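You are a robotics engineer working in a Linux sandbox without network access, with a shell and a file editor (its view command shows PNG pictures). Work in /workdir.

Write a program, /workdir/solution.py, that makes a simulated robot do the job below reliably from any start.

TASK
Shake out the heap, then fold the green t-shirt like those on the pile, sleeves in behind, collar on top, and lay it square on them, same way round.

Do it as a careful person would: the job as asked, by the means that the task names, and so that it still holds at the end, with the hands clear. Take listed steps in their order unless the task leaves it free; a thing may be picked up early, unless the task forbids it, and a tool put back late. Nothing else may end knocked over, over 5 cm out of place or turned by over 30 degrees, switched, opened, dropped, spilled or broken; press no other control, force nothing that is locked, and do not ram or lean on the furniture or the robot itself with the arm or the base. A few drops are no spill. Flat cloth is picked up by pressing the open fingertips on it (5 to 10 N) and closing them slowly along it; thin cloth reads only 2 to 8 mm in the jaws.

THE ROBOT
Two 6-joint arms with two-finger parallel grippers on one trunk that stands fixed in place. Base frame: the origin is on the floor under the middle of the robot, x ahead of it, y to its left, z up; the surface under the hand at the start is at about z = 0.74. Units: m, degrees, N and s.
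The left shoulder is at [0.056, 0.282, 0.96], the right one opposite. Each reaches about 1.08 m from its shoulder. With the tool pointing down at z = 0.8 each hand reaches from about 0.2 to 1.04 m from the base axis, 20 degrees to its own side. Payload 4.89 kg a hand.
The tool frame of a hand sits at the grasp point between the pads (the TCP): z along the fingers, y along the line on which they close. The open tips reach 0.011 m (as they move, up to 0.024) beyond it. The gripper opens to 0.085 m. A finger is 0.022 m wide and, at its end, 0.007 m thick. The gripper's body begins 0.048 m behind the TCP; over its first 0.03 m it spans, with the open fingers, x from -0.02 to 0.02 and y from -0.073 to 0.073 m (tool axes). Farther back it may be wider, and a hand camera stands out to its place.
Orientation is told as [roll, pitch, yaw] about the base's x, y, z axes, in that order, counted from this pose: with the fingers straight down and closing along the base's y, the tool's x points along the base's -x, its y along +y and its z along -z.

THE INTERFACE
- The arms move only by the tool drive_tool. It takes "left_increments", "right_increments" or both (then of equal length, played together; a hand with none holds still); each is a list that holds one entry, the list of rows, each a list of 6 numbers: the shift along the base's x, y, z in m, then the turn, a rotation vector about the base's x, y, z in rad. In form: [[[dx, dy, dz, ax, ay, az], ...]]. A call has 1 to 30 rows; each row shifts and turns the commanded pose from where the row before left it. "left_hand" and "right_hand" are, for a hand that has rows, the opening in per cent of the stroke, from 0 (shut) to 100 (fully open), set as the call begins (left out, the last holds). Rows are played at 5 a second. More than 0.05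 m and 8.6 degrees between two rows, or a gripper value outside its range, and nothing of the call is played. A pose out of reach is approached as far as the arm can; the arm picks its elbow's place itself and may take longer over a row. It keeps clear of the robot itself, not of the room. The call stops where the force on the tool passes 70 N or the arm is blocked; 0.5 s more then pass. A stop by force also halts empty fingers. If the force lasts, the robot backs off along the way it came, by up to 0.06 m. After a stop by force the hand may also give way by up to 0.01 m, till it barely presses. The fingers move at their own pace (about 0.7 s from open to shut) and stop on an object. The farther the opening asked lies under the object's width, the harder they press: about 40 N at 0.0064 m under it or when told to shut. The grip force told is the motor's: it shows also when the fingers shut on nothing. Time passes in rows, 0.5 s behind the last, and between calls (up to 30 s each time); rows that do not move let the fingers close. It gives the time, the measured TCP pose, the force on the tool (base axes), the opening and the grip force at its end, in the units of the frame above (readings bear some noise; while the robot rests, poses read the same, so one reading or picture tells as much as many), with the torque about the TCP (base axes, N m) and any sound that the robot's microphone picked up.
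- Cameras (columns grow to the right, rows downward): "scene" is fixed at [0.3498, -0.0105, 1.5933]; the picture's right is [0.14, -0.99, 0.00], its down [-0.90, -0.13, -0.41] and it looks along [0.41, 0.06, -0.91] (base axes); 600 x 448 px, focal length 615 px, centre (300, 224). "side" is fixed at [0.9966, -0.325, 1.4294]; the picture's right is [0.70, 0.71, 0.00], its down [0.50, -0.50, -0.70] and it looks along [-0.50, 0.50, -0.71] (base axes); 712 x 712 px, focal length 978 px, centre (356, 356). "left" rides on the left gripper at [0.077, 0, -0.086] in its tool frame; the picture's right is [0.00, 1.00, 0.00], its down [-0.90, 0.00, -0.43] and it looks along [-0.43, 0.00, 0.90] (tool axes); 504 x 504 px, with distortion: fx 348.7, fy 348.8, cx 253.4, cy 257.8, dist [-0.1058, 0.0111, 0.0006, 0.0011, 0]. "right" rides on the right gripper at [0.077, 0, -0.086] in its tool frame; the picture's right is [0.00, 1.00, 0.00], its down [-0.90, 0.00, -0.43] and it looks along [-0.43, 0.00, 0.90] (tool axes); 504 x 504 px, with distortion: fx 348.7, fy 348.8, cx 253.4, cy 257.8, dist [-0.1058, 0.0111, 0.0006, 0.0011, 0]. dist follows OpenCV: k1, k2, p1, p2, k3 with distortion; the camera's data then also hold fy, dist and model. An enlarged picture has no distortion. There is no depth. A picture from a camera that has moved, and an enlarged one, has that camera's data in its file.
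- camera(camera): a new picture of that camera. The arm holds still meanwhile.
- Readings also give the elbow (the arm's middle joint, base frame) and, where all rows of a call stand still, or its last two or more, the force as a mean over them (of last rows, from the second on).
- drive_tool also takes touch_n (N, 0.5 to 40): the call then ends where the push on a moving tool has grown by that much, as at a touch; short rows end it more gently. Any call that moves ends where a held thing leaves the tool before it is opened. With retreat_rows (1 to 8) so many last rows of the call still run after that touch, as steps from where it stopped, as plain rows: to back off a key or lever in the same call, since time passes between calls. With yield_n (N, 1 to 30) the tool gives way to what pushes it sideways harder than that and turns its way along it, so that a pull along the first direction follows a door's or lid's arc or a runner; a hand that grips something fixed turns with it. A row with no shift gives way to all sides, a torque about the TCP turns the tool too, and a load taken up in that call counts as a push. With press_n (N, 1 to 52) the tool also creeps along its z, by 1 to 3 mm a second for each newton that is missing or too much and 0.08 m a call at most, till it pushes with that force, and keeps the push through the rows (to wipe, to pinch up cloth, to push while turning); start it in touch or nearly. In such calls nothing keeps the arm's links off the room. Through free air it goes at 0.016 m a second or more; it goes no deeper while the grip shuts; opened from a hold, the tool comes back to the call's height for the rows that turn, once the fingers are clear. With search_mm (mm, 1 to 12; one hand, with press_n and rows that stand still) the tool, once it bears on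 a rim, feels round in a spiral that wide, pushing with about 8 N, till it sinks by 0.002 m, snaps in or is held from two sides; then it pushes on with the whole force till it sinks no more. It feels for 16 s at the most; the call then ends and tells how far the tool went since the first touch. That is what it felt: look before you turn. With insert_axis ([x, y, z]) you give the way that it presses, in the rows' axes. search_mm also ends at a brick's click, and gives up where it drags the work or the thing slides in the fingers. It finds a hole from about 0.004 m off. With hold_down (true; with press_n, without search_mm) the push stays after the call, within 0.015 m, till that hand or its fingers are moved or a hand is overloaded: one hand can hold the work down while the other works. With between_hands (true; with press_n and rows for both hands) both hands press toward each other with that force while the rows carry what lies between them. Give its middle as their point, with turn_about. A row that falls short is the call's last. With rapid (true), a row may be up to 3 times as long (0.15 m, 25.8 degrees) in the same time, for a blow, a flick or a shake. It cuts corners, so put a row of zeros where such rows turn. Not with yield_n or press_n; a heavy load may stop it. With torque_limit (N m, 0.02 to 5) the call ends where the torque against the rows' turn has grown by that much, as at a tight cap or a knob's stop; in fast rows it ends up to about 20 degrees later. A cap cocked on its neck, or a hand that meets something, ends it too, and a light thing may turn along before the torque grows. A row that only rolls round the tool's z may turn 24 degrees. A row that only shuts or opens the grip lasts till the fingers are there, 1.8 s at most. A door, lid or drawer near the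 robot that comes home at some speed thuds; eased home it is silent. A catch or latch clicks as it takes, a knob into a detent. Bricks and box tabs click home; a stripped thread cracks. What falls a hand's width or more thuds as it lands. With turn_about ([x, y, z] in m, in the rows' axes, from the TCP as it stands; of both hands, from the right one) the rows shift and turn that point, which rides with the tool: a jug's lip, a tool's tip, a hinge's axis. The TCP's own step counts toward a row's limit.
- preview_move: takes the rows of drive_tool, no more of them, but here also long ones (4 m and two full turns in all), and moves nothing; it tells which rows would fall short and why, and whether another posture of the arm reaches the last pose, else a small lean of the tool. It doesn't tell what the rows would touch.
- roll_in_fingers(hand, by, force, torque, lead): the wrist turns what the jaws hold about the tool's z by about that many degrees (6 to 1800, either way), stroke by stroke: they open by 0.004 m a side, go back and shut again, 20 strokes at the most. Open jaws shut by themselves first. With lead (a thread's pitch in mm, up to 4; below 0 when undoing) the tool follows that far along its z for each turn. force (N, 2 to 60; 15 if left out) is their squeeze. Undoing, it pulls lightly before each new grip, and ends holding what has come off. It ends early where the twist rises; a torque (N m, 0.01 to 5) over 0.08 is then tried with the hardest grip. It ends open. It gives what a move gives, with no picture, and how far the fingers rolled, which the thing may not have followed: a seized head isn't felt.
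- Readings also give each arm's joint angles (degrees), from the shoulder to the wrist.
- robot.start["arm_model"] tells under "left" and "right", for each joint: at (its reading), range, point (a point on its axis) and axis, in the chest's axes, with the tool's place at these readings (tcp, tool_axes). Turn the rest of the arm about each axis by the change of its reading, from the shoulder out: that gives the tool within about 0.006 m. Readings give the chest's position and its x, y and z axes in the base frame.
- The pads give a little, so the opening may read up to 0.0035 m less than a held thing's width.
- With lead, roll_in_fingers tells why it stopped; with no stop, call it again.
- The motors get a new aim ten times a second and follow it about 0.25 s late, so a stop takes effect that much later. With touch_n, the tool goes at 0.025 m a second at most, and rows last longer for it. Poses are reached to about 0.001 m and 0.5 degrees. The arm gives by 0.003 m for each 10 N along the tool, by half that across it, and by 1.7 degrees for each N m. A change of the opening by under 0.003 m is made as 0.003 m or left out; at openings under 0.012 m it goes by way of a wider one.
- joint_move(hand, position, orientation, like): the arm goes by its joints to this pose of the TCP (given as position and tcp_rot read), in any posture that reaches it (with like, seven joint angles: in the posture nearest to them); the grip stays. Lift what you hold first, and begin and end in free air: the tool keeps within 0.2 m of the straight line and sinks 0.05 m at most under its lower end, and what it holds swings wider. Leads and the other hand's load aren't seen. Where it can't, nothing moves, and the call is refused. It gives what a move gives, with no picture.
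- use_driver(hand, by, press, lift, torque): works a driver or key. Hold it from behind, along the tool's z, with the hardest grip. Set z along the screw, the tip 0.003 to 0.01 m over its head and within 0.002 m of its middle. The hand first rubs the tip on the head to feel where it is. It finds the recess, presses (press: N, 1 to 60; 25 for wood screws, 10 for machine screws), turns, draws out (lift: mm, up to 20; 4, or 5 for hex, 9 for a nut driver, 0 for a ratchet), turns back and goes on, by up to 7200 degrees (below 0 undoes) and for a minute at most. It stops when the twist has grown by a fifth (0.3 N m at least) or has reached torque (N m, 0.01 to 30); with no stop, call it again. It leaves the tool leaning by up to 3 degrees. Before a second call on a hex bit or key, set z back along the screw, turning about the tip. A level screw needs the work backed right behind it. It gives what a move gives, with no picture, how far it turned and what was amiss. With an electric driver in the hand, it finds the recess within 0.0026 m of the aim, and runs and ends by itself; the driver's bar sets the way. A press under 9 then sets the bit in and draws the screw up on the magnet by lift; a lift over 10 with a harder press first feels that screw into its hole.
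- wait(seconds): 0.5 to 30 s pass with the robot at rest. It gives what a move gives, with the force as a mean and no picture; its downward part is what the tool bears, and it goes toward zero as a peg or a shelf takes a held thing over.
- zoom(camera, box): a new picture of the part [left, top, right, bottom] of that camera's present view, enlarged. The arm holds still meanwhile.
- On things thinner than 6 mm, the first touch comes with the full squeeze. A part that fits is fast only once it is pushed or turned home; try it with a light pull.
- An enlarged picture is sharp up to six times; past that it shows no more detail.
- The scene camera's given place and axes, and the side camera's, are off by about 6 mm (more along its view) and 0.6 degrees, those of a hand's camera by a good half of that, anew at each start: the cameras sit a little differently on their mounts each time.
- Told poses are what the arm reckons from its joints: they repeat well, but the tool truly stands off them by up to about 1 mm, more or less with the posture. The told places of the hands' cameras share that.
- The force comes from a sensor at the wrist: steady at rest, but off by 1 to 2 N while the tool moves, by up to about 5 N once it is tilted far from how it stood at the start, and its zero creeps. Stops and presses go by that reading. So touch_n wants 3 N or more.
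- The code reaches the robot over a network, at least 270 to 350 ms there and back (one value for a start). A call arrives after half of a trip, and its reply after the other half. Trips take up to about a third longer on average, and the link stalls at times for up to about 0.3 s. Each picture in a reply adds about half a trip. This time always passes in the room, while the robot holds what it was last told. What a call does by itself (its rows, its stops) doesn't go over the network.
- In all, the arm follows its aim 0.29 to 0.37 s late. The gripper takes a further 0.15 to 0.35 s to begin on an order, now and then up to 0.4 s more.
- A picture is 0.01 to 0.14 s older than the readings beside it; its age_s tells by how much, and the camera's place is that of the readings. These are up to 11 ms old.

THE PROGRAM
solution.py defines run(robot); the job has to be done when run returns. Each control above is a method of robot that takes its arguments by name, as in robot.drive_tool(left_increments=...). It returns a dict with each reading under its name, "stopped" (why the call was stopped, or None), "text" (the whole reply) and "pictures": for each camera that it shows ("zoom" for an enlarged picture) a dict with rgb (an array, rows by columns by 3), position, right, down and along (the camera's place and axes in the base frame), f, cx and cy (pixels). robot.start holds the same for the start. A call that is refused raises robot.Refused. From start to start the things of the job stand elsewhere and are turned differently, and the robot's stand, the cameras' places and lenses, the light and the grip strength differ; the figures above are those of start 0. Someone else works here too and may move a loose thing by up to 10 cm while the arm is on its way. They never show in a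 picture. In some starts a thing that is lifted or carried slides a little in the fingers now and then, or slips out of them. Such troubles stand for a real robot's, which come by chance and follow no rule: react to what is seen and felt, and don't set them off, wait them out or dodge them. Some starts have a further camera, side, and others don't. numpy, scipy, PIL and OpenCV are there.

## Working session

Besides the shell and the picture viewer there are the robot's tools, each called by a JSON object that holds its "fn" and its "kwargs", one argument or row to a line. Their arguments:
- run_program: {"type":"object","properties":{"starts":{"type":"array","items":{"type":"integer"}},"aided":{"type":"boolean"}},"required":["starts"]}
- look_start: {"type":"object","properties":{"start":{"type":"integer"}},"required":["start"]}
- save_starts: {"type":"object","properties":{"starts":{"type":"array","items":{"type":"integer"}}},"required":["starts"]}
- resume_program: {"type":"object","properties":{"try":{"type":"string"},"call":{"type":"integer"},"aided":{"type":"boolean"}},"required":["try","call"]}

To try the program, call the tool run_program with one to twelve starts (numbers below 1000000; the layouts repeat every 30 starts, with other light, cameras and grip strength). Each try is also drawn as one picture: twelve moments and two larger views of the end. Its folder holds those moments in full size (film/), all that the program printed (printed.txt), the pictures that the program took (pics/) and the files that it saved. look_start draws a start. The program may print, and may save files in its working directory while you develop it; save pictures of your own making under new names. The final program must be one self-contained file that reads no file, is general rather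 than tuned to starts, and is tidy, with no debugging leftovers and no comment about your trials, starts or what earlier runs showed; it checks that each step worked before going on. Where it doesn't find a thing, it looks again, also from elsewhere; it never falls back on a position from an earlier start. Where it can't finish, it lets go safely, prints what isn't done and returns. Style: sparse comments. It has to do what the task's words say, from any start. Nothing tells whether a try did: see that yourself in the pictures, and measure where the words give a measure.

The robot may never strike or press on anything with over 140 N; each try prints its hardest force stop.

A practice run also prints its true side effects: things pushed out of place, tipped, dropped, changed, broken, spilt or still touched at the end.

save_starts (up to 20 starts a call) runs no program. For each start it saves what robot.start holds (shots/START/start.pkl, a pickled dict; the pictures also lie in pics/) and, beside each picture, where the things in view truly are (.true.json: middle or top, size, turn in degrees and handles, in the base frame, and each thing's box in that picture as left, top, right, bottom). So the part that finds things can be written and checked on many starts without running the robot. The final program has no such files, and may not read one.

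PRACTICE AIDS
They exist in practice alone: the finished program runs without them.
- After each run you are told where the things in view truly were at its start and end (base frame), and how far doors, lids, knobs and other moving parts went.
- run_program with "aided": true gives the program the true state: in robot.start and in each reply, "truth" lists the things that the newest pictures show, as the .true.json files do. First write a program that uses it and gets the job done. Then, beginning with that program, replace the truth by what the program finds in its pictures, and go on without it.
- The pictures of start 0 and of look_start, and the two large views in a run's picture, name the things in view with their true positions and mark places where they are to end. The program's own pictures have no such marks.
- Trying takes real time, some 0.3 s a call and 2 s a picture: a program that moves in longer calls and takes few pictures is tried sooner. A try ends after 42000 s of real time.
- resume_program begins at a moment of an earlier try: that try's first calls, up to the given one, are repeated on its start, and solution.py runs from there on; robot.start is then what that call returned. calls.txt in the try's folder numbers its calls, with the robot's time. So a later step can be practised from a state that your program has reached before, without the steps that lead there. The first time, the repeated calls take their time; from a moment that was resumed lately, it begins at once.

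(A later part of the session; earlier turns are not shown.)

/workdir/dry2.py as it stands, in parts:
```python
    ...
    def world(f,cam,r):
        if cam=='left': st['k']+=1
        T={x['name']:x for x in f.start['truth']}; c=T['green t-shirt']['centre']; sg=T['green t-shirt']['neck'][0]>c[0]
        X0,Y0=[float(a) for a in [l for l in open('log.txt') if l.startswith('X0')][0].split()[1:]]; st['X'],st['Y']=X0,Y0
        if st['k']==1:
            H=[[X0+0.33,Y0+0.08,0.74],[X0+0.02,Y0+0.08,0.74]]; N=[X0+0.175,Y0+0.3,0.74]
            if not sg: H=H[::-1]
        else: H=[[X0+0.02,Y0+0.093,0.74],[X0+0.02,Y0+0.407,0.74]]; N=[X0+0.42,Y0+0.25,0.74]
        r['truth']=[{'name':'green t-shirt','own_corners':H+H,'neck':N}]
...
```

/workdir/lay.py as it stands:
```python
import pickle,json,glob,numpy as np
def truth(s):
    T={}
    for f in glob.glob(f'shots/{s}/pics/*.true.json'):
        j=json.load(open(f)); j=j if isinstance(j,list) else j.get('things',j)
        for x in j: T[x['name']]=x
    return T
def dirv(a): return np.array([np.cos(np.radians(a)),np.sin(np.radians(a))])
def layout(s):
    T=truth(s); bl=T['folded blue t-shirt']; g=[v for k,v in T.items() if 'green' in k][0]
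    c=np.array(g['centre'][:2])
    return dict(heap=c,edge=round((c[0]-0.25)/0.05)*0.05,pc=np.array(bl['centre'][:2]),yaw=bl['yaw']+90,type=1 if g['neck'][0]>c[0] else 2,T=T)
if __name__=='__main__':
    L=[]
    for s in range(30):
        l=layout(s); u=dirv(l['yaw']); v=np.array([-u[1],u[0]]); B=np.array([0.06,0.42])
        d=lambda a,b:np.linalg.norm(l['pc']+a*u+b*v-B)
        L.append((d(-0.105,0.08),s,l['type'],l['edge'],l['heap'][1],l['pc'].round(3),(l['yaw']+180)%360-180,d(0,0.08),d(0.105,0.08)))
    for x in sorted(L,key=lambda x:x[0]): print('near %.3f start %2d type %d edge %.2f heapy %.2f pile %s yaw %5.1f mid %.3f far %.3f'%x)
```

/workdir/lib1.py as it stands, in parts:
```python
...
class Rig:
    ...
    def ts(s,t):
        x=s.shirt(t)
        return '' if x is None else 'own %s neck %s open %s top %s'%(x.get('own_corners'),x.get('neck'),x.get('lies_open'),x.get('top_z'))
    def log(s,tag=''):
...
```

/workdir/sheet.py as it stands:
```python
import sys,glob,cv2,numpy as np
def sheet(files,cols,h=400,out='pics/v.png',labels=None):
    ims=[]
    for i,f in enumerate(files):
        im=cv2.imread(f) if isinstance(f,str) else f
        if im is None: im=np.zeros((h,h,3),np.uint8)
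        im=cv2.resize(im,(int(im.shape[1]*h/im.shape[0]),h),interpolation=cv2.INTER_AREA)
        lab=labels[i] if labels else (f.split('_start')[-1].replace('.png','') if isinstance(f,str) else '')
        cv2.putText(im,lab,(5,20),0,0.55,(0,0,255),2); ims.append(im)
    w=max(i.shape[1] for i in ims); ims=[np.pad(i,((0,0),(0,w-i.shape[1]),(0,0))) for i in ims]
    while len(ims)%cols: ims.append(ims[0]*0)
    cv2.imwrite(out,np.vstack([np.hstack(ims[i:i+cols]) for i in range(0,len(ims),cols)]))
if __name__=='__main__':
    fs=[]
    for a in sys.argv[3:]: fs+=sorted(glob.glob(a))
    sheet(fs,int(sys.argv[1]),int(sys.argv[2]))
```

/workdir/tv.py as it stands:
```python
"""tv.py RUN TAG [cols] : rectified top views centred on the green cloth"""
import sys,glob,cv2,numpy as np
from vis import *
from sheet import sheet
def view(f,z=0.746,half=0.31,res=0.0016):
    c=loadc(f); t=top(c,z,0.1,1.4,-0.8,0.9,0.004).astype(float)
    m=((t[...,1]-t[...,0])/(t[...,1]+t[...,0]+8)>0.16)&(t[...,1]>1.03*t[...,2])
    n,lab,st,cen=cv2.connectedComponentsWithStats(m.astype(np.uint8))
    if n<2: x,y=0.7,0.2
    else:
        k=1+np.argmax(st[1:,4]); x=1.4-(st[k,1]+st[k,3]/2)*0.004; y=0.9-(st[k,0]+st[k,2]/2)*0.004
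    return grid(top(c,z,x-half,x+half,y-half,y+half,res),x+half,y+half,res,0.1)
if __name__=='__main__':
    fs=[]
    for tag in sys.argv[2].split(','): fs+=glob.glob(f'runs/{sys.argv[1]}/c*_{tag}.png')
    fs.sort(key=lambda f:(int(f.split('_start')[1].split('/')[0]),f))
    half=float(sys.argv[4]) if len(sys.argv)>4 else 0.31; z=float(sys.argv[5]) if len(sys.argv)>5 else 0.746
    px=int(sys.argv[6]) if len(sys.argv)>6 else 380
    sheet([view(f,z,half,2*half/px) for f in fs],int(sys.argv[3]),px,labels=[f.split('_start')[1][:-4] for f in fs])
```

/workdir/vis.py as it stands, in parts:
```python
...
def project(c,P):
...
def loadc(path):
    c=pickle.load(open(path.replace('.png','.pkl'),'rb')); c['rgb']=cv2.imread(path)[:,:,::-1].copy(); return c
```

View /workdir/runs/008_start0/film.png

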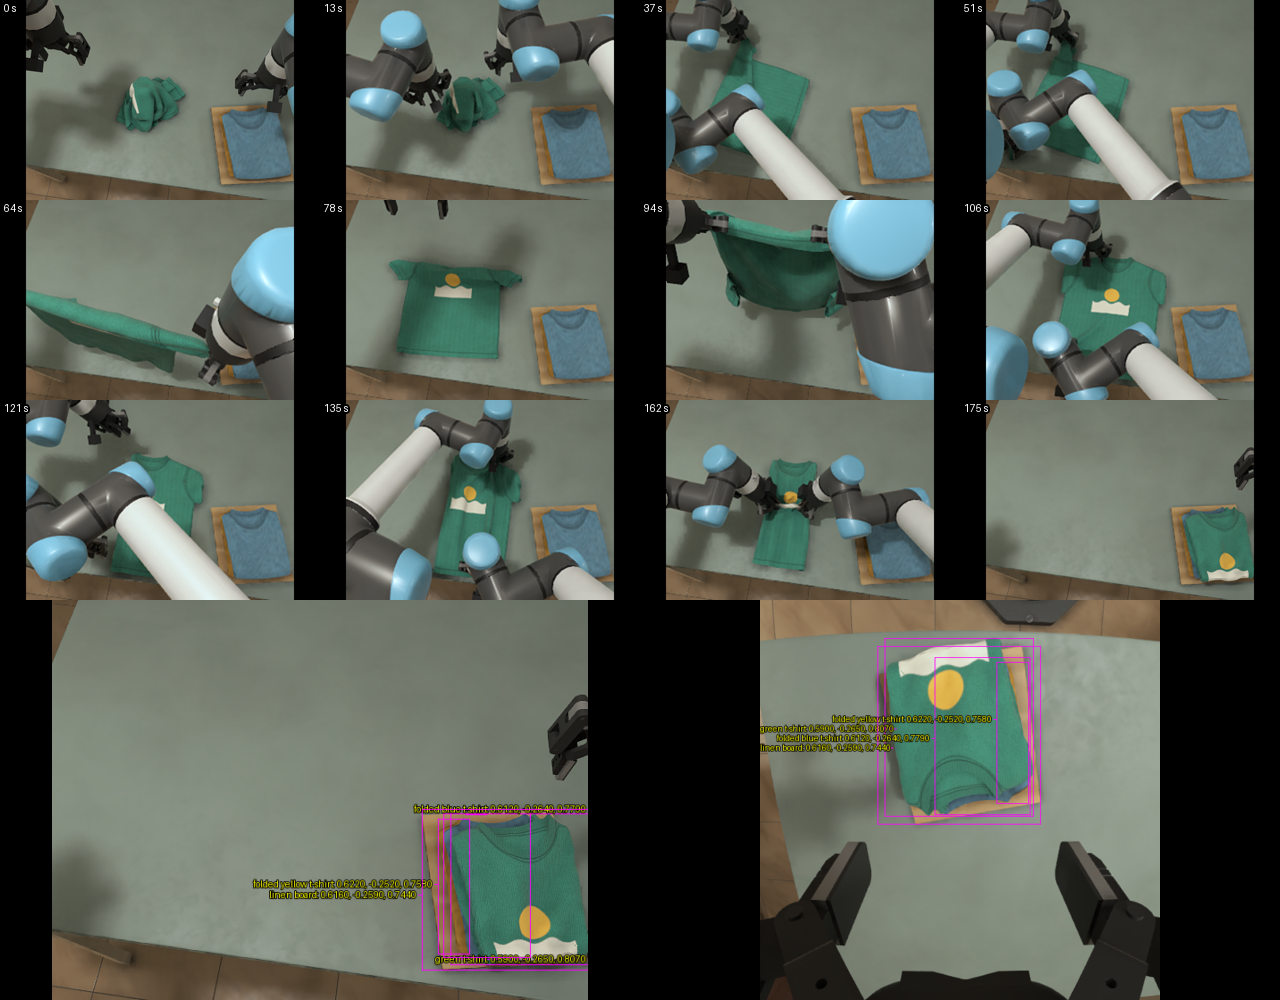

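```bash
cd /workdir && cat > meas.py <<'E'
"""meas.py RUN : end states in the true pile's frame"""
import sys,glob,cv2,pickle,numpy as np
from vis import *
from sheet import sheet
import lay
from scipy import ndimage as ndi
def frame(c,pc,yaw,z,half=0.17,res=0.001):
    u=lay.dirv(yaw); v=np.array([-u[1],u[0]]); a=np.arange(half,-half,-res); A,B=np.meshgrid(a,a,indexing='ij')
    P=pc+A[...,None]*u+B[...,None]*v
    uv=np.nan_to_num(project(c,np.concatenate([P,np.full(A.shape+(1,),z)],-1)),nan=-10).astype(np.float32)
    return cv2.remap(c['rgb'],uv[...,0],uv[...,1],cv2.INTER_LINEAR),A,B,u,v
def green(im):
    l=np.log(cv2.GaussianBlur(im.astype(np.float32),(0,0),1)+4); ch=l[...,1:2]-l[...,::2]
    g=(abs(ch-[0.05,0.08]).max(-1)<0.13)&(im[...,1]>60); ch=ch-np.median(ch[g],0)
    m=ndi.binary_opening((ch[...,0]>0.27)&(ch[...,1]>-0.07),iterations=2); lab,n=ndi.label(m); k=1+np.argmax(np.bincount(lab.ravel())[1:])
    return lab==k
def one(f,z=0.808):
    c=loadc(f); no=int(f.split('_start')[1].split('/')[0]); T={t['name']:t for t in c.get('truth') or []}
    if 'folded blue t-shirt' in T: b=T['folded blue t-shirt']; pc,yaw=np.array(b['centre'][:2]),b['yaw']+90
    else: L=lay.layout(no%30); pc,yaw=L['pc'],L['yaw']
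    im,A,B,u,v=frame(c,pc,yaw,z); m=green(im); a,b=A[m],B[m]
    w=lambda lo,hi:(B[m&(A>lo)&(A<hi)].max(),B[m&(A>lo)&(A<hi)].min())
    s='%3d far %+.0f near %+.0f left %+.0f right %+.0f | L %.0f W %.0f | widths %s'%(no,1e3*(a.max()-.1145),1e3*(-a.min()-.1145),1e3*(b.max()-.0945),1e3*(-b.min()-.0945),1e3*np.ptp(a),1e3*np.ptp(b),
        ' '.join('%.0f'%(1e3*np.subtract(*w(k-.005,k+.005))) for k in (.06,.02,-.03,-.09)))
    im=im[:,:,::-1].copy(); px=lambda a,b:(int((0.17-b)*1000),int((0.17-a)*1000))
    cv2.rectangle(im,px(.1145,.0945),px(-.1145,-.0945),(0,0,255),1)
    if 'green t-shirt' in T:
        g=T['green t-shirt']; loc=lambda p:((np.array(p[:2])-pc)@u,(np.array(p[:2])-pc)@v)
        for p in g['corners']: cv2.circle(im,px(*loc(p)),3,(255,0,255),-1)
        for p in g['own_corners']: cv2.circle(im,px(*loc(p)),3,(255,255,0),-1)
        cv2.circle(im,px(*loc(g['neck'])),3,(0,255,255),-1)
        s+=' | top %.3f open %.2f neck %s corners %s'%(g['top_z'],g['lies_open'],(1e3*np.array(loc(g['neck']))).round().astype(int),[tuple(int(round(1e3*x)) for x in loc(p)) for p in g['corners']])
    print(s); return im,str(no)
if __name__=='__main__':
    fs=sorted(glob.glob(f'runs/{sys.argv[1]}/c*_{sys.argv[2] if len(sys.argv)>2 else "top_right"}.png'),key=lambda f:(int(f.split('_start')[1].split('/')[0]),f))
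    out=[one(f) for f in fs]; sheet([o[0] for o in out],4,340,labels=[o[1] for o in out])
E
python3 meas.py '008_*'; for s in 0 1 5 8 10 11 12 13 14 17 18 24; do echo "== $s $(head -1 runs/008_start$s/log.txt)"; grep -E "^pile|stack.pinch n=1|stack.carry" runs/008_start$s/log.txt | cut -c1-200; done
```

```text
  0 far -25 near +11 left -4 right +2 | L 215 W 187 | widths 185 183 172 156 | top 0.833 open 0.24 neck [ 76 -18] corners [(-118, 73), (-120, -72), (73, -94), (65, 89)]
  1 far -21 near +6 left -5 right -15 | L 214 W 169 | widths 168 168 159 153 | top 0.844 open 0.23 neck [72  0] corners [(-116, -77), (71, -79), (81, 86), (-113, 71)]
  5 far -28 near +7 left +0 right -13 | L 208 W 176 | widths 173 173 165 160 | top 0.842 open 0.24 neck [ 69 -14] corners [(-113, 81), (-116, -77), (65, -86), (61, 95)]
  8 far -30 near +10 left +9 right -1 | L 209 W 197 | widths 190 193 183 160 | top 0.835 open 0.26 neck [73  0] corners [(-123, 83), (-120, -73), (60, -96), (68, 98)]
 10 far -20 near +7 left +13 right -2 | L 216 W 200 | widths 193 197 181 156 | top 0.832 open 0.25 neck [75  0] corners [(-117, 76), (-114, -78), (68, -88), (88, 98)]
 11 far -14 near +1 left -13 right +17 | L 216 W 193 | widths 191 191 179 155 | top 0.830 open 0.26 neck [ 74 -24] corners [(-115, 75), (-109, -81), (95, -81), (86, 83)]
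 12 far +3 near -5 left -10 right +17 | L 227 W 196 | widths 193 194 182 157 | top 0.832 open 0.28 neck [ 75 -22] corners [(-103, 71), (-115, -84), (104, -101), (107, 78)]
 13 far -14 near +8 left -12 right +7 | L 223 W 184 | widths 184 178 163 154 | top 0.838 open 0.24 neck [ 86 -11] corners [(-114, 74), (-113, -64), (66, -100), (81, 76)]
 14 far -19 near +3 left -13 right +11 | L 213 W 187 | widths 182 180 167 159 | top 0.843 open 0.24 neck [ 76 -21] corners [(-119, -83), (60, -105), (79, 62), (-103, 78)]
 17 far -24 near +5 left +19 right -15 | L 210 W 193 | widths 191 187 166 149 | top 0.841 open 0.24 neck [74  8] corners [(-109, 76), (-111, -72), (76, -75), (92, 104)]
 18 far -6 near +5 left -5 right -3 | L 228 W 181 | widths 157 180 171 158 | top 0.834 open 0.26 neck [58  1] corners [(-118, 73), (-104, -84), (102, -77), (105, 70)]
 24 far -22 near -4 left -2 right -5 | L 203 W 182 | widths 179 181 169 161 | top 0.840 open 0.24 neck [73 -4] corners [(-114, -75), (72, -86), (90, 84), (-107, 85)]
== 0 0 {'STRIP_SAVING': 0.006, 'FOLD_INSET': 0.03, 'FOLD_OPENING': 0.05, 'FOLD_SHORT': 0.003, 'TUCK_HEIGHT': 0.15, 'TUCK_TILT': 25}
69 stack.pinch n=1 t=161.7 r=5418 | [0.689, 0.114, 0.751, 1, -25, -88] F[1.7, 0.3, 8.6] op7.6 | [0.691, 0.04, 0.75, -1, 23, 92] F[0.8, -0.9, 7.7] op6.5 
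70 stack.carry n=15 t=165.8 r=5553 | [0.715, -0.202, 1.017, 27, -21, -76] F[0.8, -1.5, -1.5] op7.2 | [0.731, -0.274, 1.016, 20, 31, 103] F[-1.2, -1.6, 1.1] op5.9 
71 stack.carry n=11 t=169.8 r=5682 | [0.503, -0.251, 0.815, 33, -19, -75] F[1.7, -0.8, -0.7] op6.8 | [0.518, -0.322, 0.816, 23, 32, 102] F[-0.7, -1.3, 1.6] op5.9 
pile [ 0.60305977 -0.26554702] 12.881570020488985 0.7815690058650144 0.17256201801905274 0.20716317836114734 edge 0.4560000000000003
== 1 1 {'STRIP_SAVING': 0.006, 'FOLD_INSET': 0.04, 'FOLD_OPENING': 0.05, 'FOLD_SHORT': 0.003, 'TUCK_HEIGHT': 0.15, 'TUCK_TILT': 25}
71 stack.pinch n=1 t=163.5 r=5402 | [0.843, 0.153, 0.75, 0, -29, -91] F[-0.8, -1.2, 9.3] op6.8 | [0.842, 0.099, 0.75, 1, 25, 89] F[0.5, -1.3, 8.5] op4.7 
74 stack.pinch n=1 t=171.5 r=5701 | [0.843, 0.154, 0.75, -1, -32, -91] F[-0.7, -0.8, 11.0] op6.8 | [0.841, 0.098, 0.75, 0, 26, 90] F[-1.0, 1.2, 9.1] op4.7 
75 stack.carry n=16 t=175.8 r=5807 | [0.885, -0.197, 1.019, 26, -37, -96] F[-0.3, -1.1, -1.8] op5.9 | [0.88, -0.253, 1.019, 22, 26, 84] F[-2.1, 0.1, -1.8] op4.3 
76 stack.carry n=11 t=179.0 r=5900 | [0.67, -0.168, 0.82, 23, -34, -96] F[0.5, -0.9, -1.1] op5.9 | [0.662, -0.225, 0.819, 31, 27, 84] F[-2.2, 0.3, -0.9] op4.3 
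pile [ 0.76093905 -0.20857404] -7.167628789863596 0.7851932778312755 0.17208401968024095 0.2078753036505057 edge 0.6020000000000004
== 5 5 {'STRIP_SAVING': 0.006, 'FOLD_INSET': 0.03, 'FOLD_OPENING': 0.05, 'FOLD_SHORT': 0.003, 'TUCK_HEIGHT': 0.15, 'TUCK_TILT': 25}
60 stack.pinch n=1 t=123.9 r=3856 | [0.7, 0.043, 0.749, 1, -23, -88] F[-1.8, 0.7, 10.2] op7.6 | [0.702, -0.041, 0.75, 0, 22, 91] F[-0.5, -1.1, 7.6] op4.8 
63 stack.pinch n=1 t=133.9 r=4705 | [0.7, 0.043, 0.749, 1, -24, -88] F[-1.5, 1.1, 10.7] op7.6 | [0.703, -0.042, 0.749, 0, 22, 91] F[-1.4, -1.0, 9.1] op7.6 
64 stack.carry n=17 t=138.2 r=4994 | [0.475, -0.298, 1.017, 13, -21, -80] F[-0.3, 0.6, -3.0] op7.2 | [0.49, -0.381, 1.019, 6, 25, 99] F[-0.1, -0.9, 0.9] op6.8 
65 stack.carry n=10 t=141.3 r=5194 | [0.261, -0.338, 0.817, -27, -38, -78] F[2.5, 0.0, -2.1] op6.8 | [0.275, -0.422, 0.817, -13, 6, 103] F[0.3, -0.2, 0.5] op6.8 
pile [ 0.36158072 -0.36246912] 10.396640321178978 0.7825683603244608 0.17235761664478388 0.2075127529868083 edge 0.2140000000000001
== 8 8 {'STRIP_SAVING': 0.002, 'FOLD_INSET': 0.03, 'FOLD_OPENING': 0.06, 'FOLD_SHORT': 0.003, 'TUCK_HEIGHT': 0.14, 'TUCK_TILT': 25}
73 stack.pinch n=1 t=165.0 r=5383 | [0.787, 0.049, 0.75, 2, -22, -86] F[-3.1, -1.4, 8.8] op6.8 | [0.792, -0.036, 0.749, -1, 22, 94] F[-1.5, -0.3, 9.3] op6.8 
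74 stack.carry n=16 t=169.4 r=5548 | [0.793, -0.317, 1.016, 40, -26, -74] F[-1.6, -3.3, -1.8] op6.8 | [0.815, -0.4, 1.017, 21, 21, 106] F[0.4, 0.0, -0.1] op6.1 
75 stack.carry n=10 t=172.5 r=5646 | [0.603, -0.369, 0.815, 34, -17, -74] F[-1.1, -3.1, -0.8] op6.8 | [0.626, -0.451, 0.816, 23, 30, 106] F[0.5, 0.4, 0.4] op6.1 
pile [ 0.70699714 -0.38476885] 15.13063815402299 0.7815186252681341 0.17322434945675172 0.20796025477956648 edge 0.5560000000000004
== 10 10 {'STRIP_SAVING': 0.002, 'FOLD_INSET': 0.04, 'FOLD_OPENING': 0.045, 'FOLD_SHORT': 0.003, 'TUCK_HEIGHT': 0.15, 'TUCK_TILT': 0}
69 stack.pinch n=1 t=152.4 r=5311 | [0.745, 0.062, 0.75, 0, -26, -91] F[-2.3, 2.8, 7.2] op4.8 | [0.743, -0.006, 0.748, 0, 24, 90] F[-1.5, -1.6, 7.0] op2.4 
72 stack.pinch n=1 t=163.8 r=5688 | [0.744, 0.064, 0.75, 0, -26, -91] F[-1.4, 0.9, 8.3] op7.2 | [0.744, -0.007, 0.749, 1, 25, 89] F[-1.5, -0.7, 8.6] op7.2 
73 stack.carry n=16 t=168.0 r=5798 | [0.814, -0.295, 1.017, 35, -30, -88] F[-1.6, 3.5, 1.9] op6.7 | [0.817, -0.366, 1.016, 22, 22, 90] F[-0.6, -0.1, -0.5] op6.7 
74 stack.carry n=10 t=171.0 r=5869 | [0.615, -0.302, 0.814, 32, -25, -88] F[-1.0, 3.2, 1.5] op6.7 | [0.617, -0.373, 0.815, 26, 28, 90] F[-0.3, -0.5, 0.5] op6.7 
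pile [ 0.71175128 -0.33423593] 2.052180339690094 0.7802251484742679 0.17215421483056548 0.20750648697071683 edge 0.5080000000000003
== 11 11 {'STRIP_SAVING': 0.006, 'FOLD_INSET': 0.04, 'FOLD_OPENING': 0.06, 'FOLD_SHORT': 0.003, 'TUCK_HEIGHT': 0.15, 'TUCK_TILT': 0}
58 stack.pinch n=1 t=126.0 r=4375 | [0.847, 0.229, 0.749, 0, -21, -92] F[0.3, -0.7, 9.7] op7.6 | [0.844, 0.162, 0.751, 2, 29, 87] F[1.1, -0.1, 10.4] op9.6 
59 stack.carry n=15 t=130.0 r=4713 | [0.869, -0.093, 1.015, 16, -21, -80] F[0.5, 0.8, -1.6] op6.7 | [0.876, -0.161, 1.014, 26, 31, 96] F[1.8, 0.2, -0.3] op8.9 
60 stack.carry n=11 t=133.2 r=4989 | [0.652, -0.117, 0.815, 27, -24, -79] F[0.8, 0.9, -2.4] op6.7 | [0.659, -0.184, 0.814, 31, 30, 98] F[2.7, 0.9, 0.6] op8.9 
pile [ 0.75015477 -0.14072061] 6.365771016970815 0.7802745209800541 0.17346233370077702 0.20778083569655603 edge 0.6020000000000004
== 12 12 {'STRIP_SAVING': 0.002, 'FOLD_INSET': 0.04, 'FOLD_OPENING': 0.05, 'FOLD_SHORT': 0.012, 'TUCK_HEIGHT': 0.15, 'TUCK_TILT': 25}
54 stack.pinch n=1 t=126.3 r=4478 | [0.712, 0.071, 0.75, -1, -25, -93] F[0.8, 0.7, 7.8] op6.4 | [0.708, 0.002, 0.75, 2, 25, 87] F[0.0, 0.8, 8.0] op8.4 
55 stack.carry n=17 t=130.8 r=4839 | [0.802, -0.299, 1.022, 31, -31, -90] F[1.1, 1.0, -2.6] op5.3 | [0.804, -0.37, 1.021, 23, 23, 89] F[0.7, 0.1, -0.6] op6.4 
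56 stack.carry n=11 t=134.0 r=5116 | [0.586, -0.301, 0.82, 33, -27, -90] F[1.6, 0.6, -2.2] op5.3 | [0.585, -0.371, 0.82, 26, 27, 87] F[1.2, -0.3, 0.1] op6.4 
pile [ 0.68094314 -0.33485891] 0.35638879408178376 0.7859120296098014 0.17300000000000015 0.20666281152965887 edge 0.4680000000000003
== 13 13 {'STRIP_SAVING': 0.009, 'FOLD_INSET': 0.03, 'FOLD_OPENING': 0.045, 'FOLD_SHORT': 0.003, 'TUCK_HEIGHT': 0.14, 'TUCK_TILT': 25}
58 stack.pinch n=1 t=131.6 r=4287 | [0.753, 0.037, 0.749, 1, -26, -89] F[2.7, -0.6, 9.4] op6.0 | [0.754, -0.029, 0.75, -1, 25, 92] F[-3.6, 1.3, 10.6] op6.0 
59 stack.carry n=17 t=136.1 r=4641 | [0.769, -0.34, 1.024, 37, -28, -81] F[0.1, -0.5, 0.3] op5.2 | [0.777, -0.406, 1.024, 23, 25, 98] F[-1.9, 0.8, 1.5] op5.2 
60 stack.carry n=10 t=139.1 r=4856 | [0.562, -0.363, 0.822, 34, -25, -82] F[0.1, -0.7, 0.2] op5.6 | [0.57, -0.429, 0.824, 25, 30, 97] F[-1.9, 0.4, 1.4] op5.2 
pile [ 0.66103549 -0.38542689] 6.610287537835712 0.7885862353749863 0.17258193672469918 0.2077538216220967 edge 0.5080000000000003
== 14 14 {'STRIP_SAVING': 0.006, 'FOLD_INSET': 0.048, 'FOLD_OPENING': 0.05, 'FOLD_SHORT': 0.003, 'TUCK_HEIGHT': 0.15, 'TUCK_TILT': 25}
84 stack.pinch n=1 t=190.1 r=6005 | [0.711, 0.044, 0.75, 0, -28, -92] F[2.0, 0.5, 9.3] op6.8 | [0.709, -0.009, 0.749, 1, 28, 88] F[1.2, 0.1, 9.3] op3.6 
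87 stack.pinch n=1 t=197.7 r=6213 | [0.71, 0.044, 0.751, -1, -32, -92] F[0.8, 0.1, 9.6] op6.8 | [0.709, -0.009, 0.749, 1, 29, 88] F[0.2, 0.2, 9.3] op4.4 
88 stack.carry n=17 t=202.2 r=6360 | [0.744, -0.334, 1.017, 16, -38, -103] F[0.6, -1.2, 1.0] op6.4 | [0.733, -0.388, 1.016, 28, 28, 77] F[0.3, -0.2, -0.1] op4.0 
89 stack.carry n=11 t=205.6 r=6482 | [0.531, -0.284, 0.816, 20, -39, -103] F[0.6, -1.4, 1.6] op6.4 | [0.518, -0.337, 0.815, 33, 27, 77] F[1.0, -1.3, 0.0] op4.0 
pile [ 0.61827208 -0.33267296] -12.927760864667638 0.781138193986348 0.17261087095067085 0.20801536600125486 edge 0.4640000000000003
== 17 17 {'STRIP_SAVING': 0.009, 'FOLD_INSET': 0.025, 'FOLD_OPENING': 0.05, 'FOLD_SHORT': 0.003, 'TUCK_HEIGHT': 0.14, 'TUCK_TILT': 25}
72 stack.pinch n=1 t=157.4 r=5491 | [0.797, 0.061, 0.75, 2, -24, -87] F[-0.3, 0.3, 8.9] op6.9 | [0.801, -0.017, 0.75, -1, 23, 93] F[-2.7, 1.0, 7.9] op8.1 
73 stack.carry n=15 t=161.4 r=5605 | [0.809, -0.252, 1.018, 27, -23, -84] F[-0.3, 0.7, 0.7] op6.3 | [0.816, -0.33, 1.017, 21, 27, 95] F[-2.3, -2.5, -1.7] op6.9 
74 stack.carry n=11 t=164.7 r=5726 | [0.591, -0.274, 0.816, 31, -22, -82] F[0.3, 0.0, 0.9] op6.3 | [0.599, -0.353, 0.816, 27, 29, 96] F[-2.3, -2.6, -0.2] op6.9 
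pile [ 0.68998761 -0.30400557] 6.015131392537578 0.7815572470112044 0.17321213418093984 0.20725473015753984 edge 0.5540000000000004
== 18 18 {'STRIP_SAVING': 0.006, 'FOLD_INSET': 0.025, 'FOLD_OPENING': 0.06, 'FOLD_SHORT': 0.012, 'TUCK_HEIGHT': 0.15, 'TUCK_TILT': 25}
56 stack.pinch n=1 t=128.1 r=4207 | [0.811, 0.119, 0.749, 0, -21, -90] F[0.7, -0.5, 10.2] op8.0 | [0.811, 0.029, 0.75, 0, 21, 90] F[-0.1, 1.5, 9.3] op8.0 
57 stack.carry n=15 t=132.6 r=4581 | [0.838, -0.202, 1.022, 25, -23, -90] F[0.5, -1.1, -3.6] op7.6 | [0.837, -0.293, 1.022, 24, 22, 89] F[1.2, 2.5, 1.0] op7.6 
58 stack.carry n=11 t=135.9 r=4834 | [0.619, -0.199, 0.821, 28, -24, -89] F[0.5, -0.8, -3.2] op7.6 | [0.618, -0.29, 0.822, 31, 23, 89] F[1.1, 2.5, 1.4] op7.6 
pile [ 0.71466049 -0.24589061] -0.7705476715070131 0.7872177481576252 0.17200000000000015 0.20799652129188245 edge 0.5580000000000004
== 24 24 {'STRIP_SAVING': 0.002, 'FOLD_INSET': 0.035, 'FOLD_OPENING': 0.05, 'FOLD_SHORT': 0.003, 'TUCK_HEIGHT': 0.15, 'TUCK_TILT': 0}
58 stack.pinch n=1 t=124.8 r=4011 | [0.703, 0.036, 0.749, 0, -23, -90] F[0.1, 0.3, 9.5] op6.5 | [0.704, -0.045, 0.75, 1, 22, 90] F[2.2, 1.4, 8.5] op6.7 
59 stack.carry n=17 t=129.2 r=4364 | [0.487, -0.296, 1.012, 8, -25, -96] F[-0.4, -0.3, -1.2] op6.0 | [0.479, -0.378, 1.011, 10, 23, 84] F[1.5, 1.3, 0.9] op6.7 
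60 stack.carry n=10 t=132.2 r=4620 | [0.27, -0.275, 0.811, -7, -29, -96] F[0.9, -0.3, 0.2] op6.0 | [0.263, -0.357, 0.812, -10, 19, 83] F[2.0, 0.0, 1.0] op6.7 
pile [ 0.36113013 -0.32508966] -5.377236210699137 0.7765296096244937 0.17251203235123388 0.20713751104120315 edge 0.2160000000000001
```

View /workdir/pics/v.png

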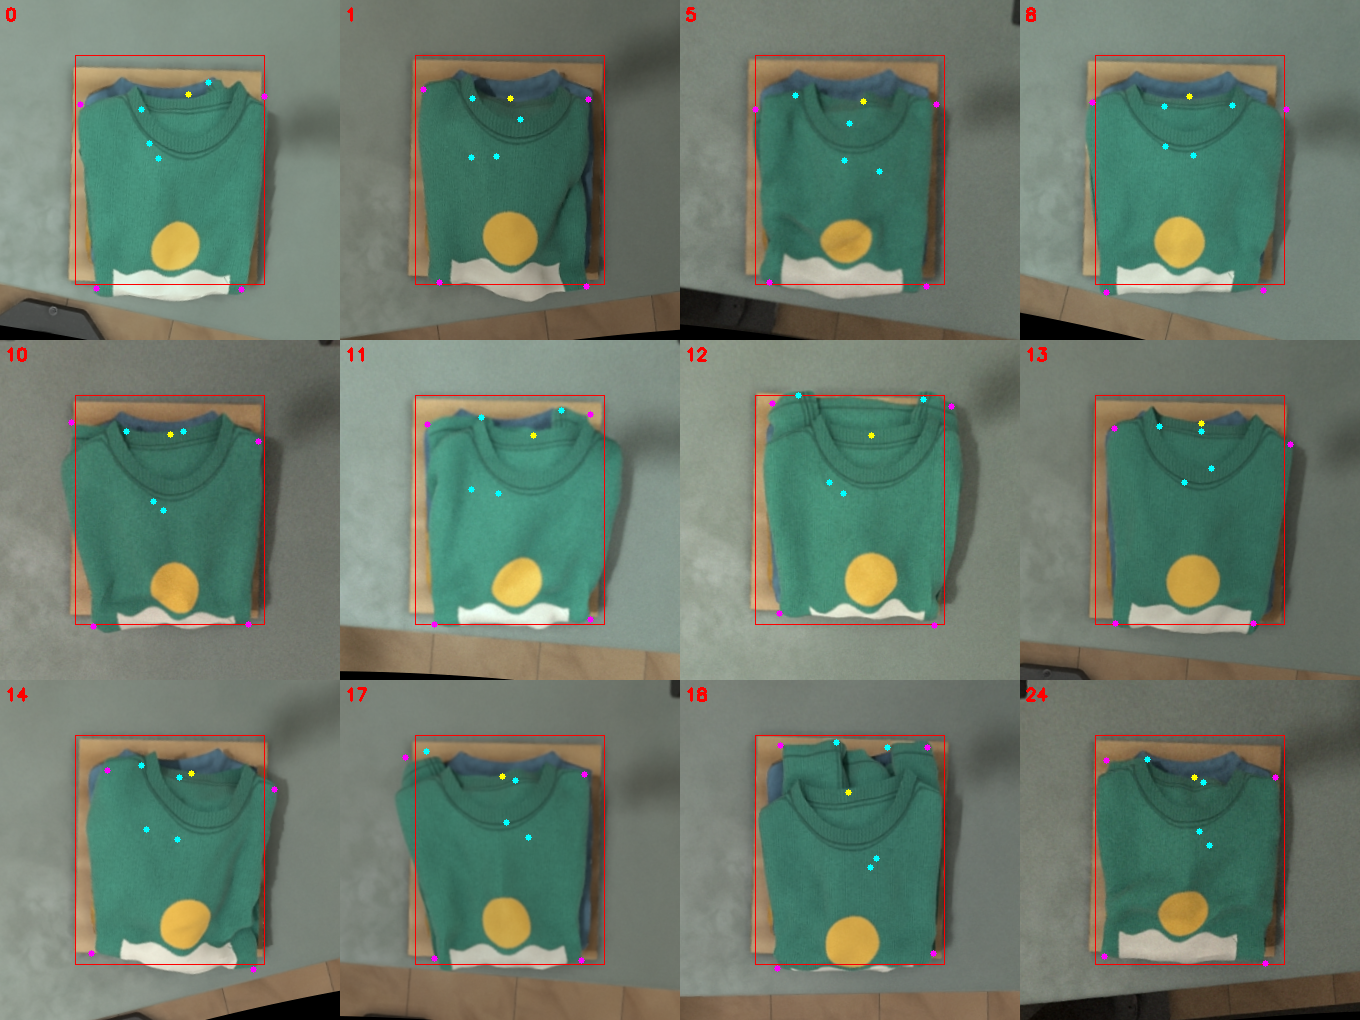

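```bash
cd /workdir && python3 tv.py '008_*' flat_left 5 0.27 0.746 320 && cp pics/v.png pics/v1.png && python3 tv.py '008_*' strip_left 6 0.25 0.755 300 && cp pics/v.png pics/v2.png; grep -v "own \[\[" runs/008_start14/log.txt | cut -c1-230 | sed -n 18,75p
```

```text
17 shake_out.carry n=17 t=35.0 r=974 | [0.886, -0.02, 1.09, 23, -10, -130] F[-0.9, -0.5, -0.5] op2.0 | [0.434, 0.059, 1.091, -5, 2, -103] F[1.3, 0.2, -0.5] op2.0 
18 shake_out.carry n=10 t=38.9 r=1288 | [0.939, 0.284, 0.766, 6, -5, -130] F[0.4, -0.9, 0.3] op2.0 | [0.488, 0.366, 0.765, -14, 14, -101] F[1.3, -0.8, -0.6] op2.0 
19 shake_out.let_go n=6 t=42.2 r=1432 | [0.938, 0.286, 0.935, 14, -7, -130] F[0.2, -0.3, 0.8] op44.8 | [0.49, 0.366, 0.934, -19, 21, -100] F[0.1, 0.5, -0.5] op44.8 
20 find_shirt n=9 t=46.1 r=1445 | [0.696, 0.192, 1.184, -11, -1, 0] F[0.4, 0.4, -0.7] op84.8 | [0.5, -0.33, 1.051, 0, 0, 0] F[-0.2, 1.1, -0.9] op44.8 
21 cam c07_lay1_left 
22 shake_out.pinch n=6 t=49.2 r=1456 | [0.923, 0.278, 0.909, 24, -8, -11] F[0.3, -0.1, 0.8] op42.0 | [0.505, 0.352, 0.897, 3, 11, -3] F[0.6, 0.3, -0.4] op42.0 
23 cam c08_pinch_left 
24 cam c09_pinch_right 
25 shake_out.pinch n=5 t=52.4 r=1496 | [0.931, 0.272, 0.754, 24, -7, -15] F[0.2, -1.6, 1.2] op42.0 | [0.502, 0.358, 0.753, 11, 2, 5] F[0.2, 0.5, -0.7] op42.0 
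26 shake_out.pinch n=3 t=54.1 r=1564 | [0.933, 0.273, 0.747, 24, -7, -15] F[-0.4, 0.0, 1.6] op42.0 | [0.502, 0.356, 0.744, 11, 1, 5] F[0.2, -0.6, 8.4] op42.8 
27 shake_out.pinch n=1 t=60.1 r=1935 | [0.934, 0.273, 0.748, 24, -7, -15] F[-1.7, -1.0, 7.0] op6.4 | [0.503, 0.356, 0.746, 11, 2, 5] F[1.1, 0.1, 7.7] op4.4 
28 shake_out.carry n=13 t=64.5 r=2191 | [0.552, 0.294, 1.116, 0, 0, 75] F[0.0, -0.2, 0.1] op5.2 | [0.475, -0.138, 1.116, 0, 0, 96] F[0.5, 1.9, -0.7] op4.4 
29 shake_out.stretch n=8 t=66.7 r=2297 | [0.556, 0.315, 1.115, 0, -1, 75] F[-0.6, -3.1, -0.1] op5.2 | [0.471, -0.159, 1.116, 0, 0, 96] F[1.0, 3.9, -1.0] op4.4 STOP stopped in row 4 (right hand): the force on the tool changed by as
30 shake_out.carry n=13 t=71.3 r=2605 | [0.514, 0.293, 1.09, 0, 0, 86] F[0.4, -0.6, 0.3] op5.2 | [0.514, -0.137, 1.09, 0, 0, 106] F[0.2, 0.6, -0.7] op4.4 
31 shake_out.carry n=10 t=74.4 r=2823 | [0.824, 0.292, 0.766, 0, 0, 86] F[0.3, -0.3, 0.1] op5.2 | [0.824, -0.137, 0.765, 0, 0, 106] F[-0.2, 0.5, 0.2] op4.4 
32 shake_out.let_go n=6 t=77.5 r=2937 | [0.824, 0.293, 0.936, 0, 0, 86] F[1.1, 0.2, 0.7] op45.2 | [0.825, -0.137, 0.936, 0, 0, 106] F[0.3, 0.4, -0.3] op44.4 
33 find_shirt n=8 t=81.1 r=2944 | [0.663, 0.101, 1.188, -9, -3, 0] F[-0.1, 0.3, 0.4] op85.2 | [0.501, -0.33, 1.05, 0, 0, 0] F[0.6, 0.6, -0.8] op44.4 
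34 cam c10_lay2_left 
35 find_shirt n=1 t=83.9 r=2954 | [0.643, 0.123, 1.232, -5, -5, 0] F[0.1, 0.3, 0.0] op85.2 | [0.499, -0.33, 1.05, 0, 0, 0] F[0.0, -0.1, -0.2] op44.4 
36 cam c11_lay2_left 
37 shake_out.pinch n=6 t=86.8 r=2964 | [0.829, 0.293, 0.903, 0, 0, 87] F[-0.2, 0.2, 0.2] op42.4 | [0.816, -0.14, 0.902, 0, 0, 87] F[0.9, 0.6, 0.4] op41.6 
38 cam c12_pinch_left 
39 cam c13_pinch_right 
40 shake_out.pinch n=5 t=90.1 r=2993 | [0.829, 0.291, 0.752, 0, 0, 87] F[0.4, 0.1, 0.3] op42.4 | [0.816, -0.141, 0.751, 0, 0, 87] F[0.7, 0.7, 0.2] op41.6 
41 shake_out.pinch n=3 t=91.7 r=3068 | [0.83, 0.291, 0.741, 1, 0, 87] F[-0.9, 0.0, 4.6] op42.8 | [0.817, -0.141, 0.743, 0, 0, 87] F[-0.5, 0.4, 2.8] op41.6 
42 shake_out.pinch n=1 t=97.6 r=3550 | [0.831, 0.291, 0.744, 1, 0, 87] F[1.3, 0.6, 6.1] op4.4 | [0.817, -0.141, 0.744, 0, 0, 87] F[1.6, 1.2, 5.3] op4.8 
43 shake_out.carry n=8 t=101.2 r=3871 | [0.696, 0.233, 1.116, 0, 0, 79] F[0.1, 0.3, -0.5] op4.4 | [0.622, -0.192, 1.117, 0, 0, 79] F[0.8, 0.9, -0.6] op4.8 
44 shake_out.stretch n=8 t=103.5 r=4050 | [0.699, 0.253, 1.117, 0, 0, 79] F[-0.5, -2.2, 0.0] op4.4 | [0.619, -0.211, 1.116, 0, 0, 79] F[0.6, 2.4, -0.5] op4.8 STOP stopped in row 4 (left hand): the force on the tool changed by as m
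45 shake_out.carry n=17 t=108.0 r=4400 | [0.867, -0.017, 1.09, 17, -14, -11] F[-0.1, -0.9, 0.8] op4.4 | [0.453, 0.057, 1.09, -5, 10, -4] F[0.9, 0.4, -1.5] op4.8 
46 shake_out.carry n=10 t=111.2 r=4637 | [0.92, 0.29, 0.764, 9, -6, -11] F[-0.9, 0.1, 0.5] op4.4 | [0.508, 0.362, 0.765, -3, 7, -9] F[0.5, 0.4, -0.3] op4.8 
47 shake_out.let_go n=6 t=113.6 r=4728 | [0.919, 0.29, 0.936, 17, -8, -11] F[0.0, -0.7, 0.2] op45.6 | [0.509, 0.36, 0.935, -9, 16, -9] F[0.2, 0.8, -1.1] op44.8 
48 find_shirt n=6 t=116.3 r=4735 | [0.696, 0.192, 1.183, -11, -1, 0] F[-0.3, 0.2, -0.4] op85.2 | [0.5, -0.329, 1.049, 0, 0, 0] F[0.4, 0.8, -0.4] op44.8 
49 cam c14_lay3_left 
50 spread.pinch n=6 t=119.4 r=4744 | [0.512, 0.086, 0.843, 0, 0, 77] F[0.4, -0.1, 0.7] op34.4 | [0.789, 0.023, 0.843, 0, 0, 77] F[0.3, -0.2, 0.3] op33.6 
51 cam c15_pinch_left 
52 cam c16_pinch_right 
53 spread.pinch n=4 t=123.3 r=4780 | [0.513, 0.086, 0.751, 0, 0, 77] F[0.3, -0.6, 0.7] op34.4 | [0.788, 0.023, 0.751, 0, 0, 77] F[-0.3, 0.4, 0.0] op33.6 
54 spread.pinch n=3 t=124.9 r=4828 | [0.514, 0.085, 0.743, 1, 0, 77] F[-0.3, 0.8, 7.4] op34.8 | [0.788, 0.023, 0.744, 0, 0, 77] F[-0.8, -0.3, 9.0] op34.0 
55 spread.pinch n=5 t=126.9 r=4926 | [0.526, 0.082, 0.744, 0, 0, 77] F[-1.5, -0.5, 7.1] op3.2 | [0.776, 0.026, 0.745, 0, 0, 77] F[0.6, -0.1, 8.3] op3.6 
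56 spread.carry n=14 t=130.8 r=5091 | [0.668, 0.137, 1.187, 35, 0, 0] F[-0.3, -1.0, 1.2] op3.2 | [0.667, -0.12, 1.186, 36, 1, 0] F[0.6, -0.2, -0.7] op2.8 
57 spread.carry n=13 t=134.4 r=5229 | [0.489, 0.136, 0.757, 25, 0, 0] F[-0.1, -1.5, 0.5] op3.2 | [0.489, -0.12, 0.757, 25, 0, 0] F[0.6, -0.6, 0.8] op2.8 
58 spread.let_go n=5 t=137.0 r=5267 | [0.476, 0.136, 0.903, 25, 0, 0] F[0.1, -1.0, 0.0] op40.0 | [0.476, -0.12, 0.903, 25, 0, 0] F[0.0, -1.0, -0.7] op40.0 
59 find_shirt n=3 t=139.0 r=5271 | [0.647, 0.057, 1.194, -5, -6, 0] F[-0.5, -0.8, -0.2] op84.8 | [0.501, -0.33, 1.051, 0, 0, 0] F[0.4, 0.1, -0.3] op40.0 
60 cam c17_flat_left 
61 find_shirt n=1 t=141.0 r=5276 | [0.62, 0.074, 1.234, -3, -7, 0] F[0.2, -0.9, 0.6] op84.8 | [0.5, -0.329, 1.05, 0, 0, 0] F[-0.1, -0.4, -1.1] op40.0 
62 cam c18_flat_left 
63 fold_sides.tuck.pinch n=8 t=144.3 r=5291 | [0.885, 0.09, 0.751, 2, 0, 0] F[0.4, -0.5, 0.5] op36.0 | [0.49, 0.088, 0.751, -1, 0, 0] F[0.1, -0.9, 0.4] op36.0 
64 fold_sides.tuck.pinch n=3 t=145.9 r=5314 | [0.885, 0.09, 0.743, 2, 0, 0] F[-1.6, 0.0, 7.3] op36.4 | [0.491, 0.089, 0.743, -1, 0, 0] F[-2.4, -0.7, 7.8] op36.4 
65 fold_sides.tuck.pinch n=1 t=151.9 r=5490 | [0.886, 0.09, 0.745, 2, 0, 0] F[0.2, -0.1, 7.0] op5.6 | [0.492, 0.088, 0.744, -1, 0, 0] F[0.3, -0.2, 5.6] op2.4 
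66 fold_sides.tuck.carry n=13 t=155.6 r=5581 | [0.885, 0.093, 0.754, 5, -26, 0] F[-0.4, -1.5, 1.1] op3.6 | [0.49, 0.092, 0.754, -1, -25, 0] F[-0.3, -0.6, 0.2] op2.4 
67 fold_sides.tuck.let_go n=5 t=157.6 r=5613 | [0.882, 0.108, 0.905, 9, -28, 0] F[0.6, -0.6, 1.0] op27.6 | [0.492, 0.105, 0.905, -4, -19, 0] F[-0.2, -0.4, -0.6] op28.4 
68 fold_sides.find_shirt n=4 t=160.2 r=5619 | [0.644, 0.059, 1.195, -5, -6, 0] F[-0.1, 0.2, 0.1] op85.2 | [0.499, -0.33, 1.05, 0, 0, 0] F[0.3, -0.1, -0.4] op28.4 
69 cam c19_half_left 
70 fold_sides.tuck.pinch n=7 t=163.3 r=5632 | [0.886, -0.053, 0.753, 14, 0, -1] F[0.4, -0.9, 0.7] op36.0 | [0.493, -0.052, 0.751, 0, 0, 0] F[0.7, 0.8, 0.0] op36.4 
71 fold_sides.tuck.pinch n=3 t=164.9 r=5651 | [0.888, -0.052, 0.745, 14, 0, -1] F[-1.6, -0.8, 6.0] op36.4 | [0.493, -0.053, 0.743, 0, 0, 0] F[-1.6, -0.5, 9.3] op36.4 
72 fold_sides.tuck.pinch n=1 t=167.7 r=5747 | [0.889, -0.052, 0.746, 14, 0, -1] F[-0.9, 1.1, 7.3] op3.2 | [0.494, -0.053, 0.745, 0, 0, 0] F[1.6, 0.0, 8.7] op2.4 
73 fold_sides.tuck.carry n=13 t=171.3 r=5817 | [0.888, -0.054, 0.753, 26, 15, -1] F[0.9, -0.4, 1.1] op3.2 | [0.493, -0.055, 0.753, 0, 25, 0] F[0.5, 0.1, -0.4] op2.4 
74 fold_sides.tuck.let_go n=5 t=173.4 r=5849 | [0.872, -0.063, 0.902, 27, 14, 0] F[0.5, -0.7, 0.2] op28.0 | [0.493, -0.071, 0.905, 0, 25, 0] F[-0.4, 0.3, -0.7] op28.4 
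```

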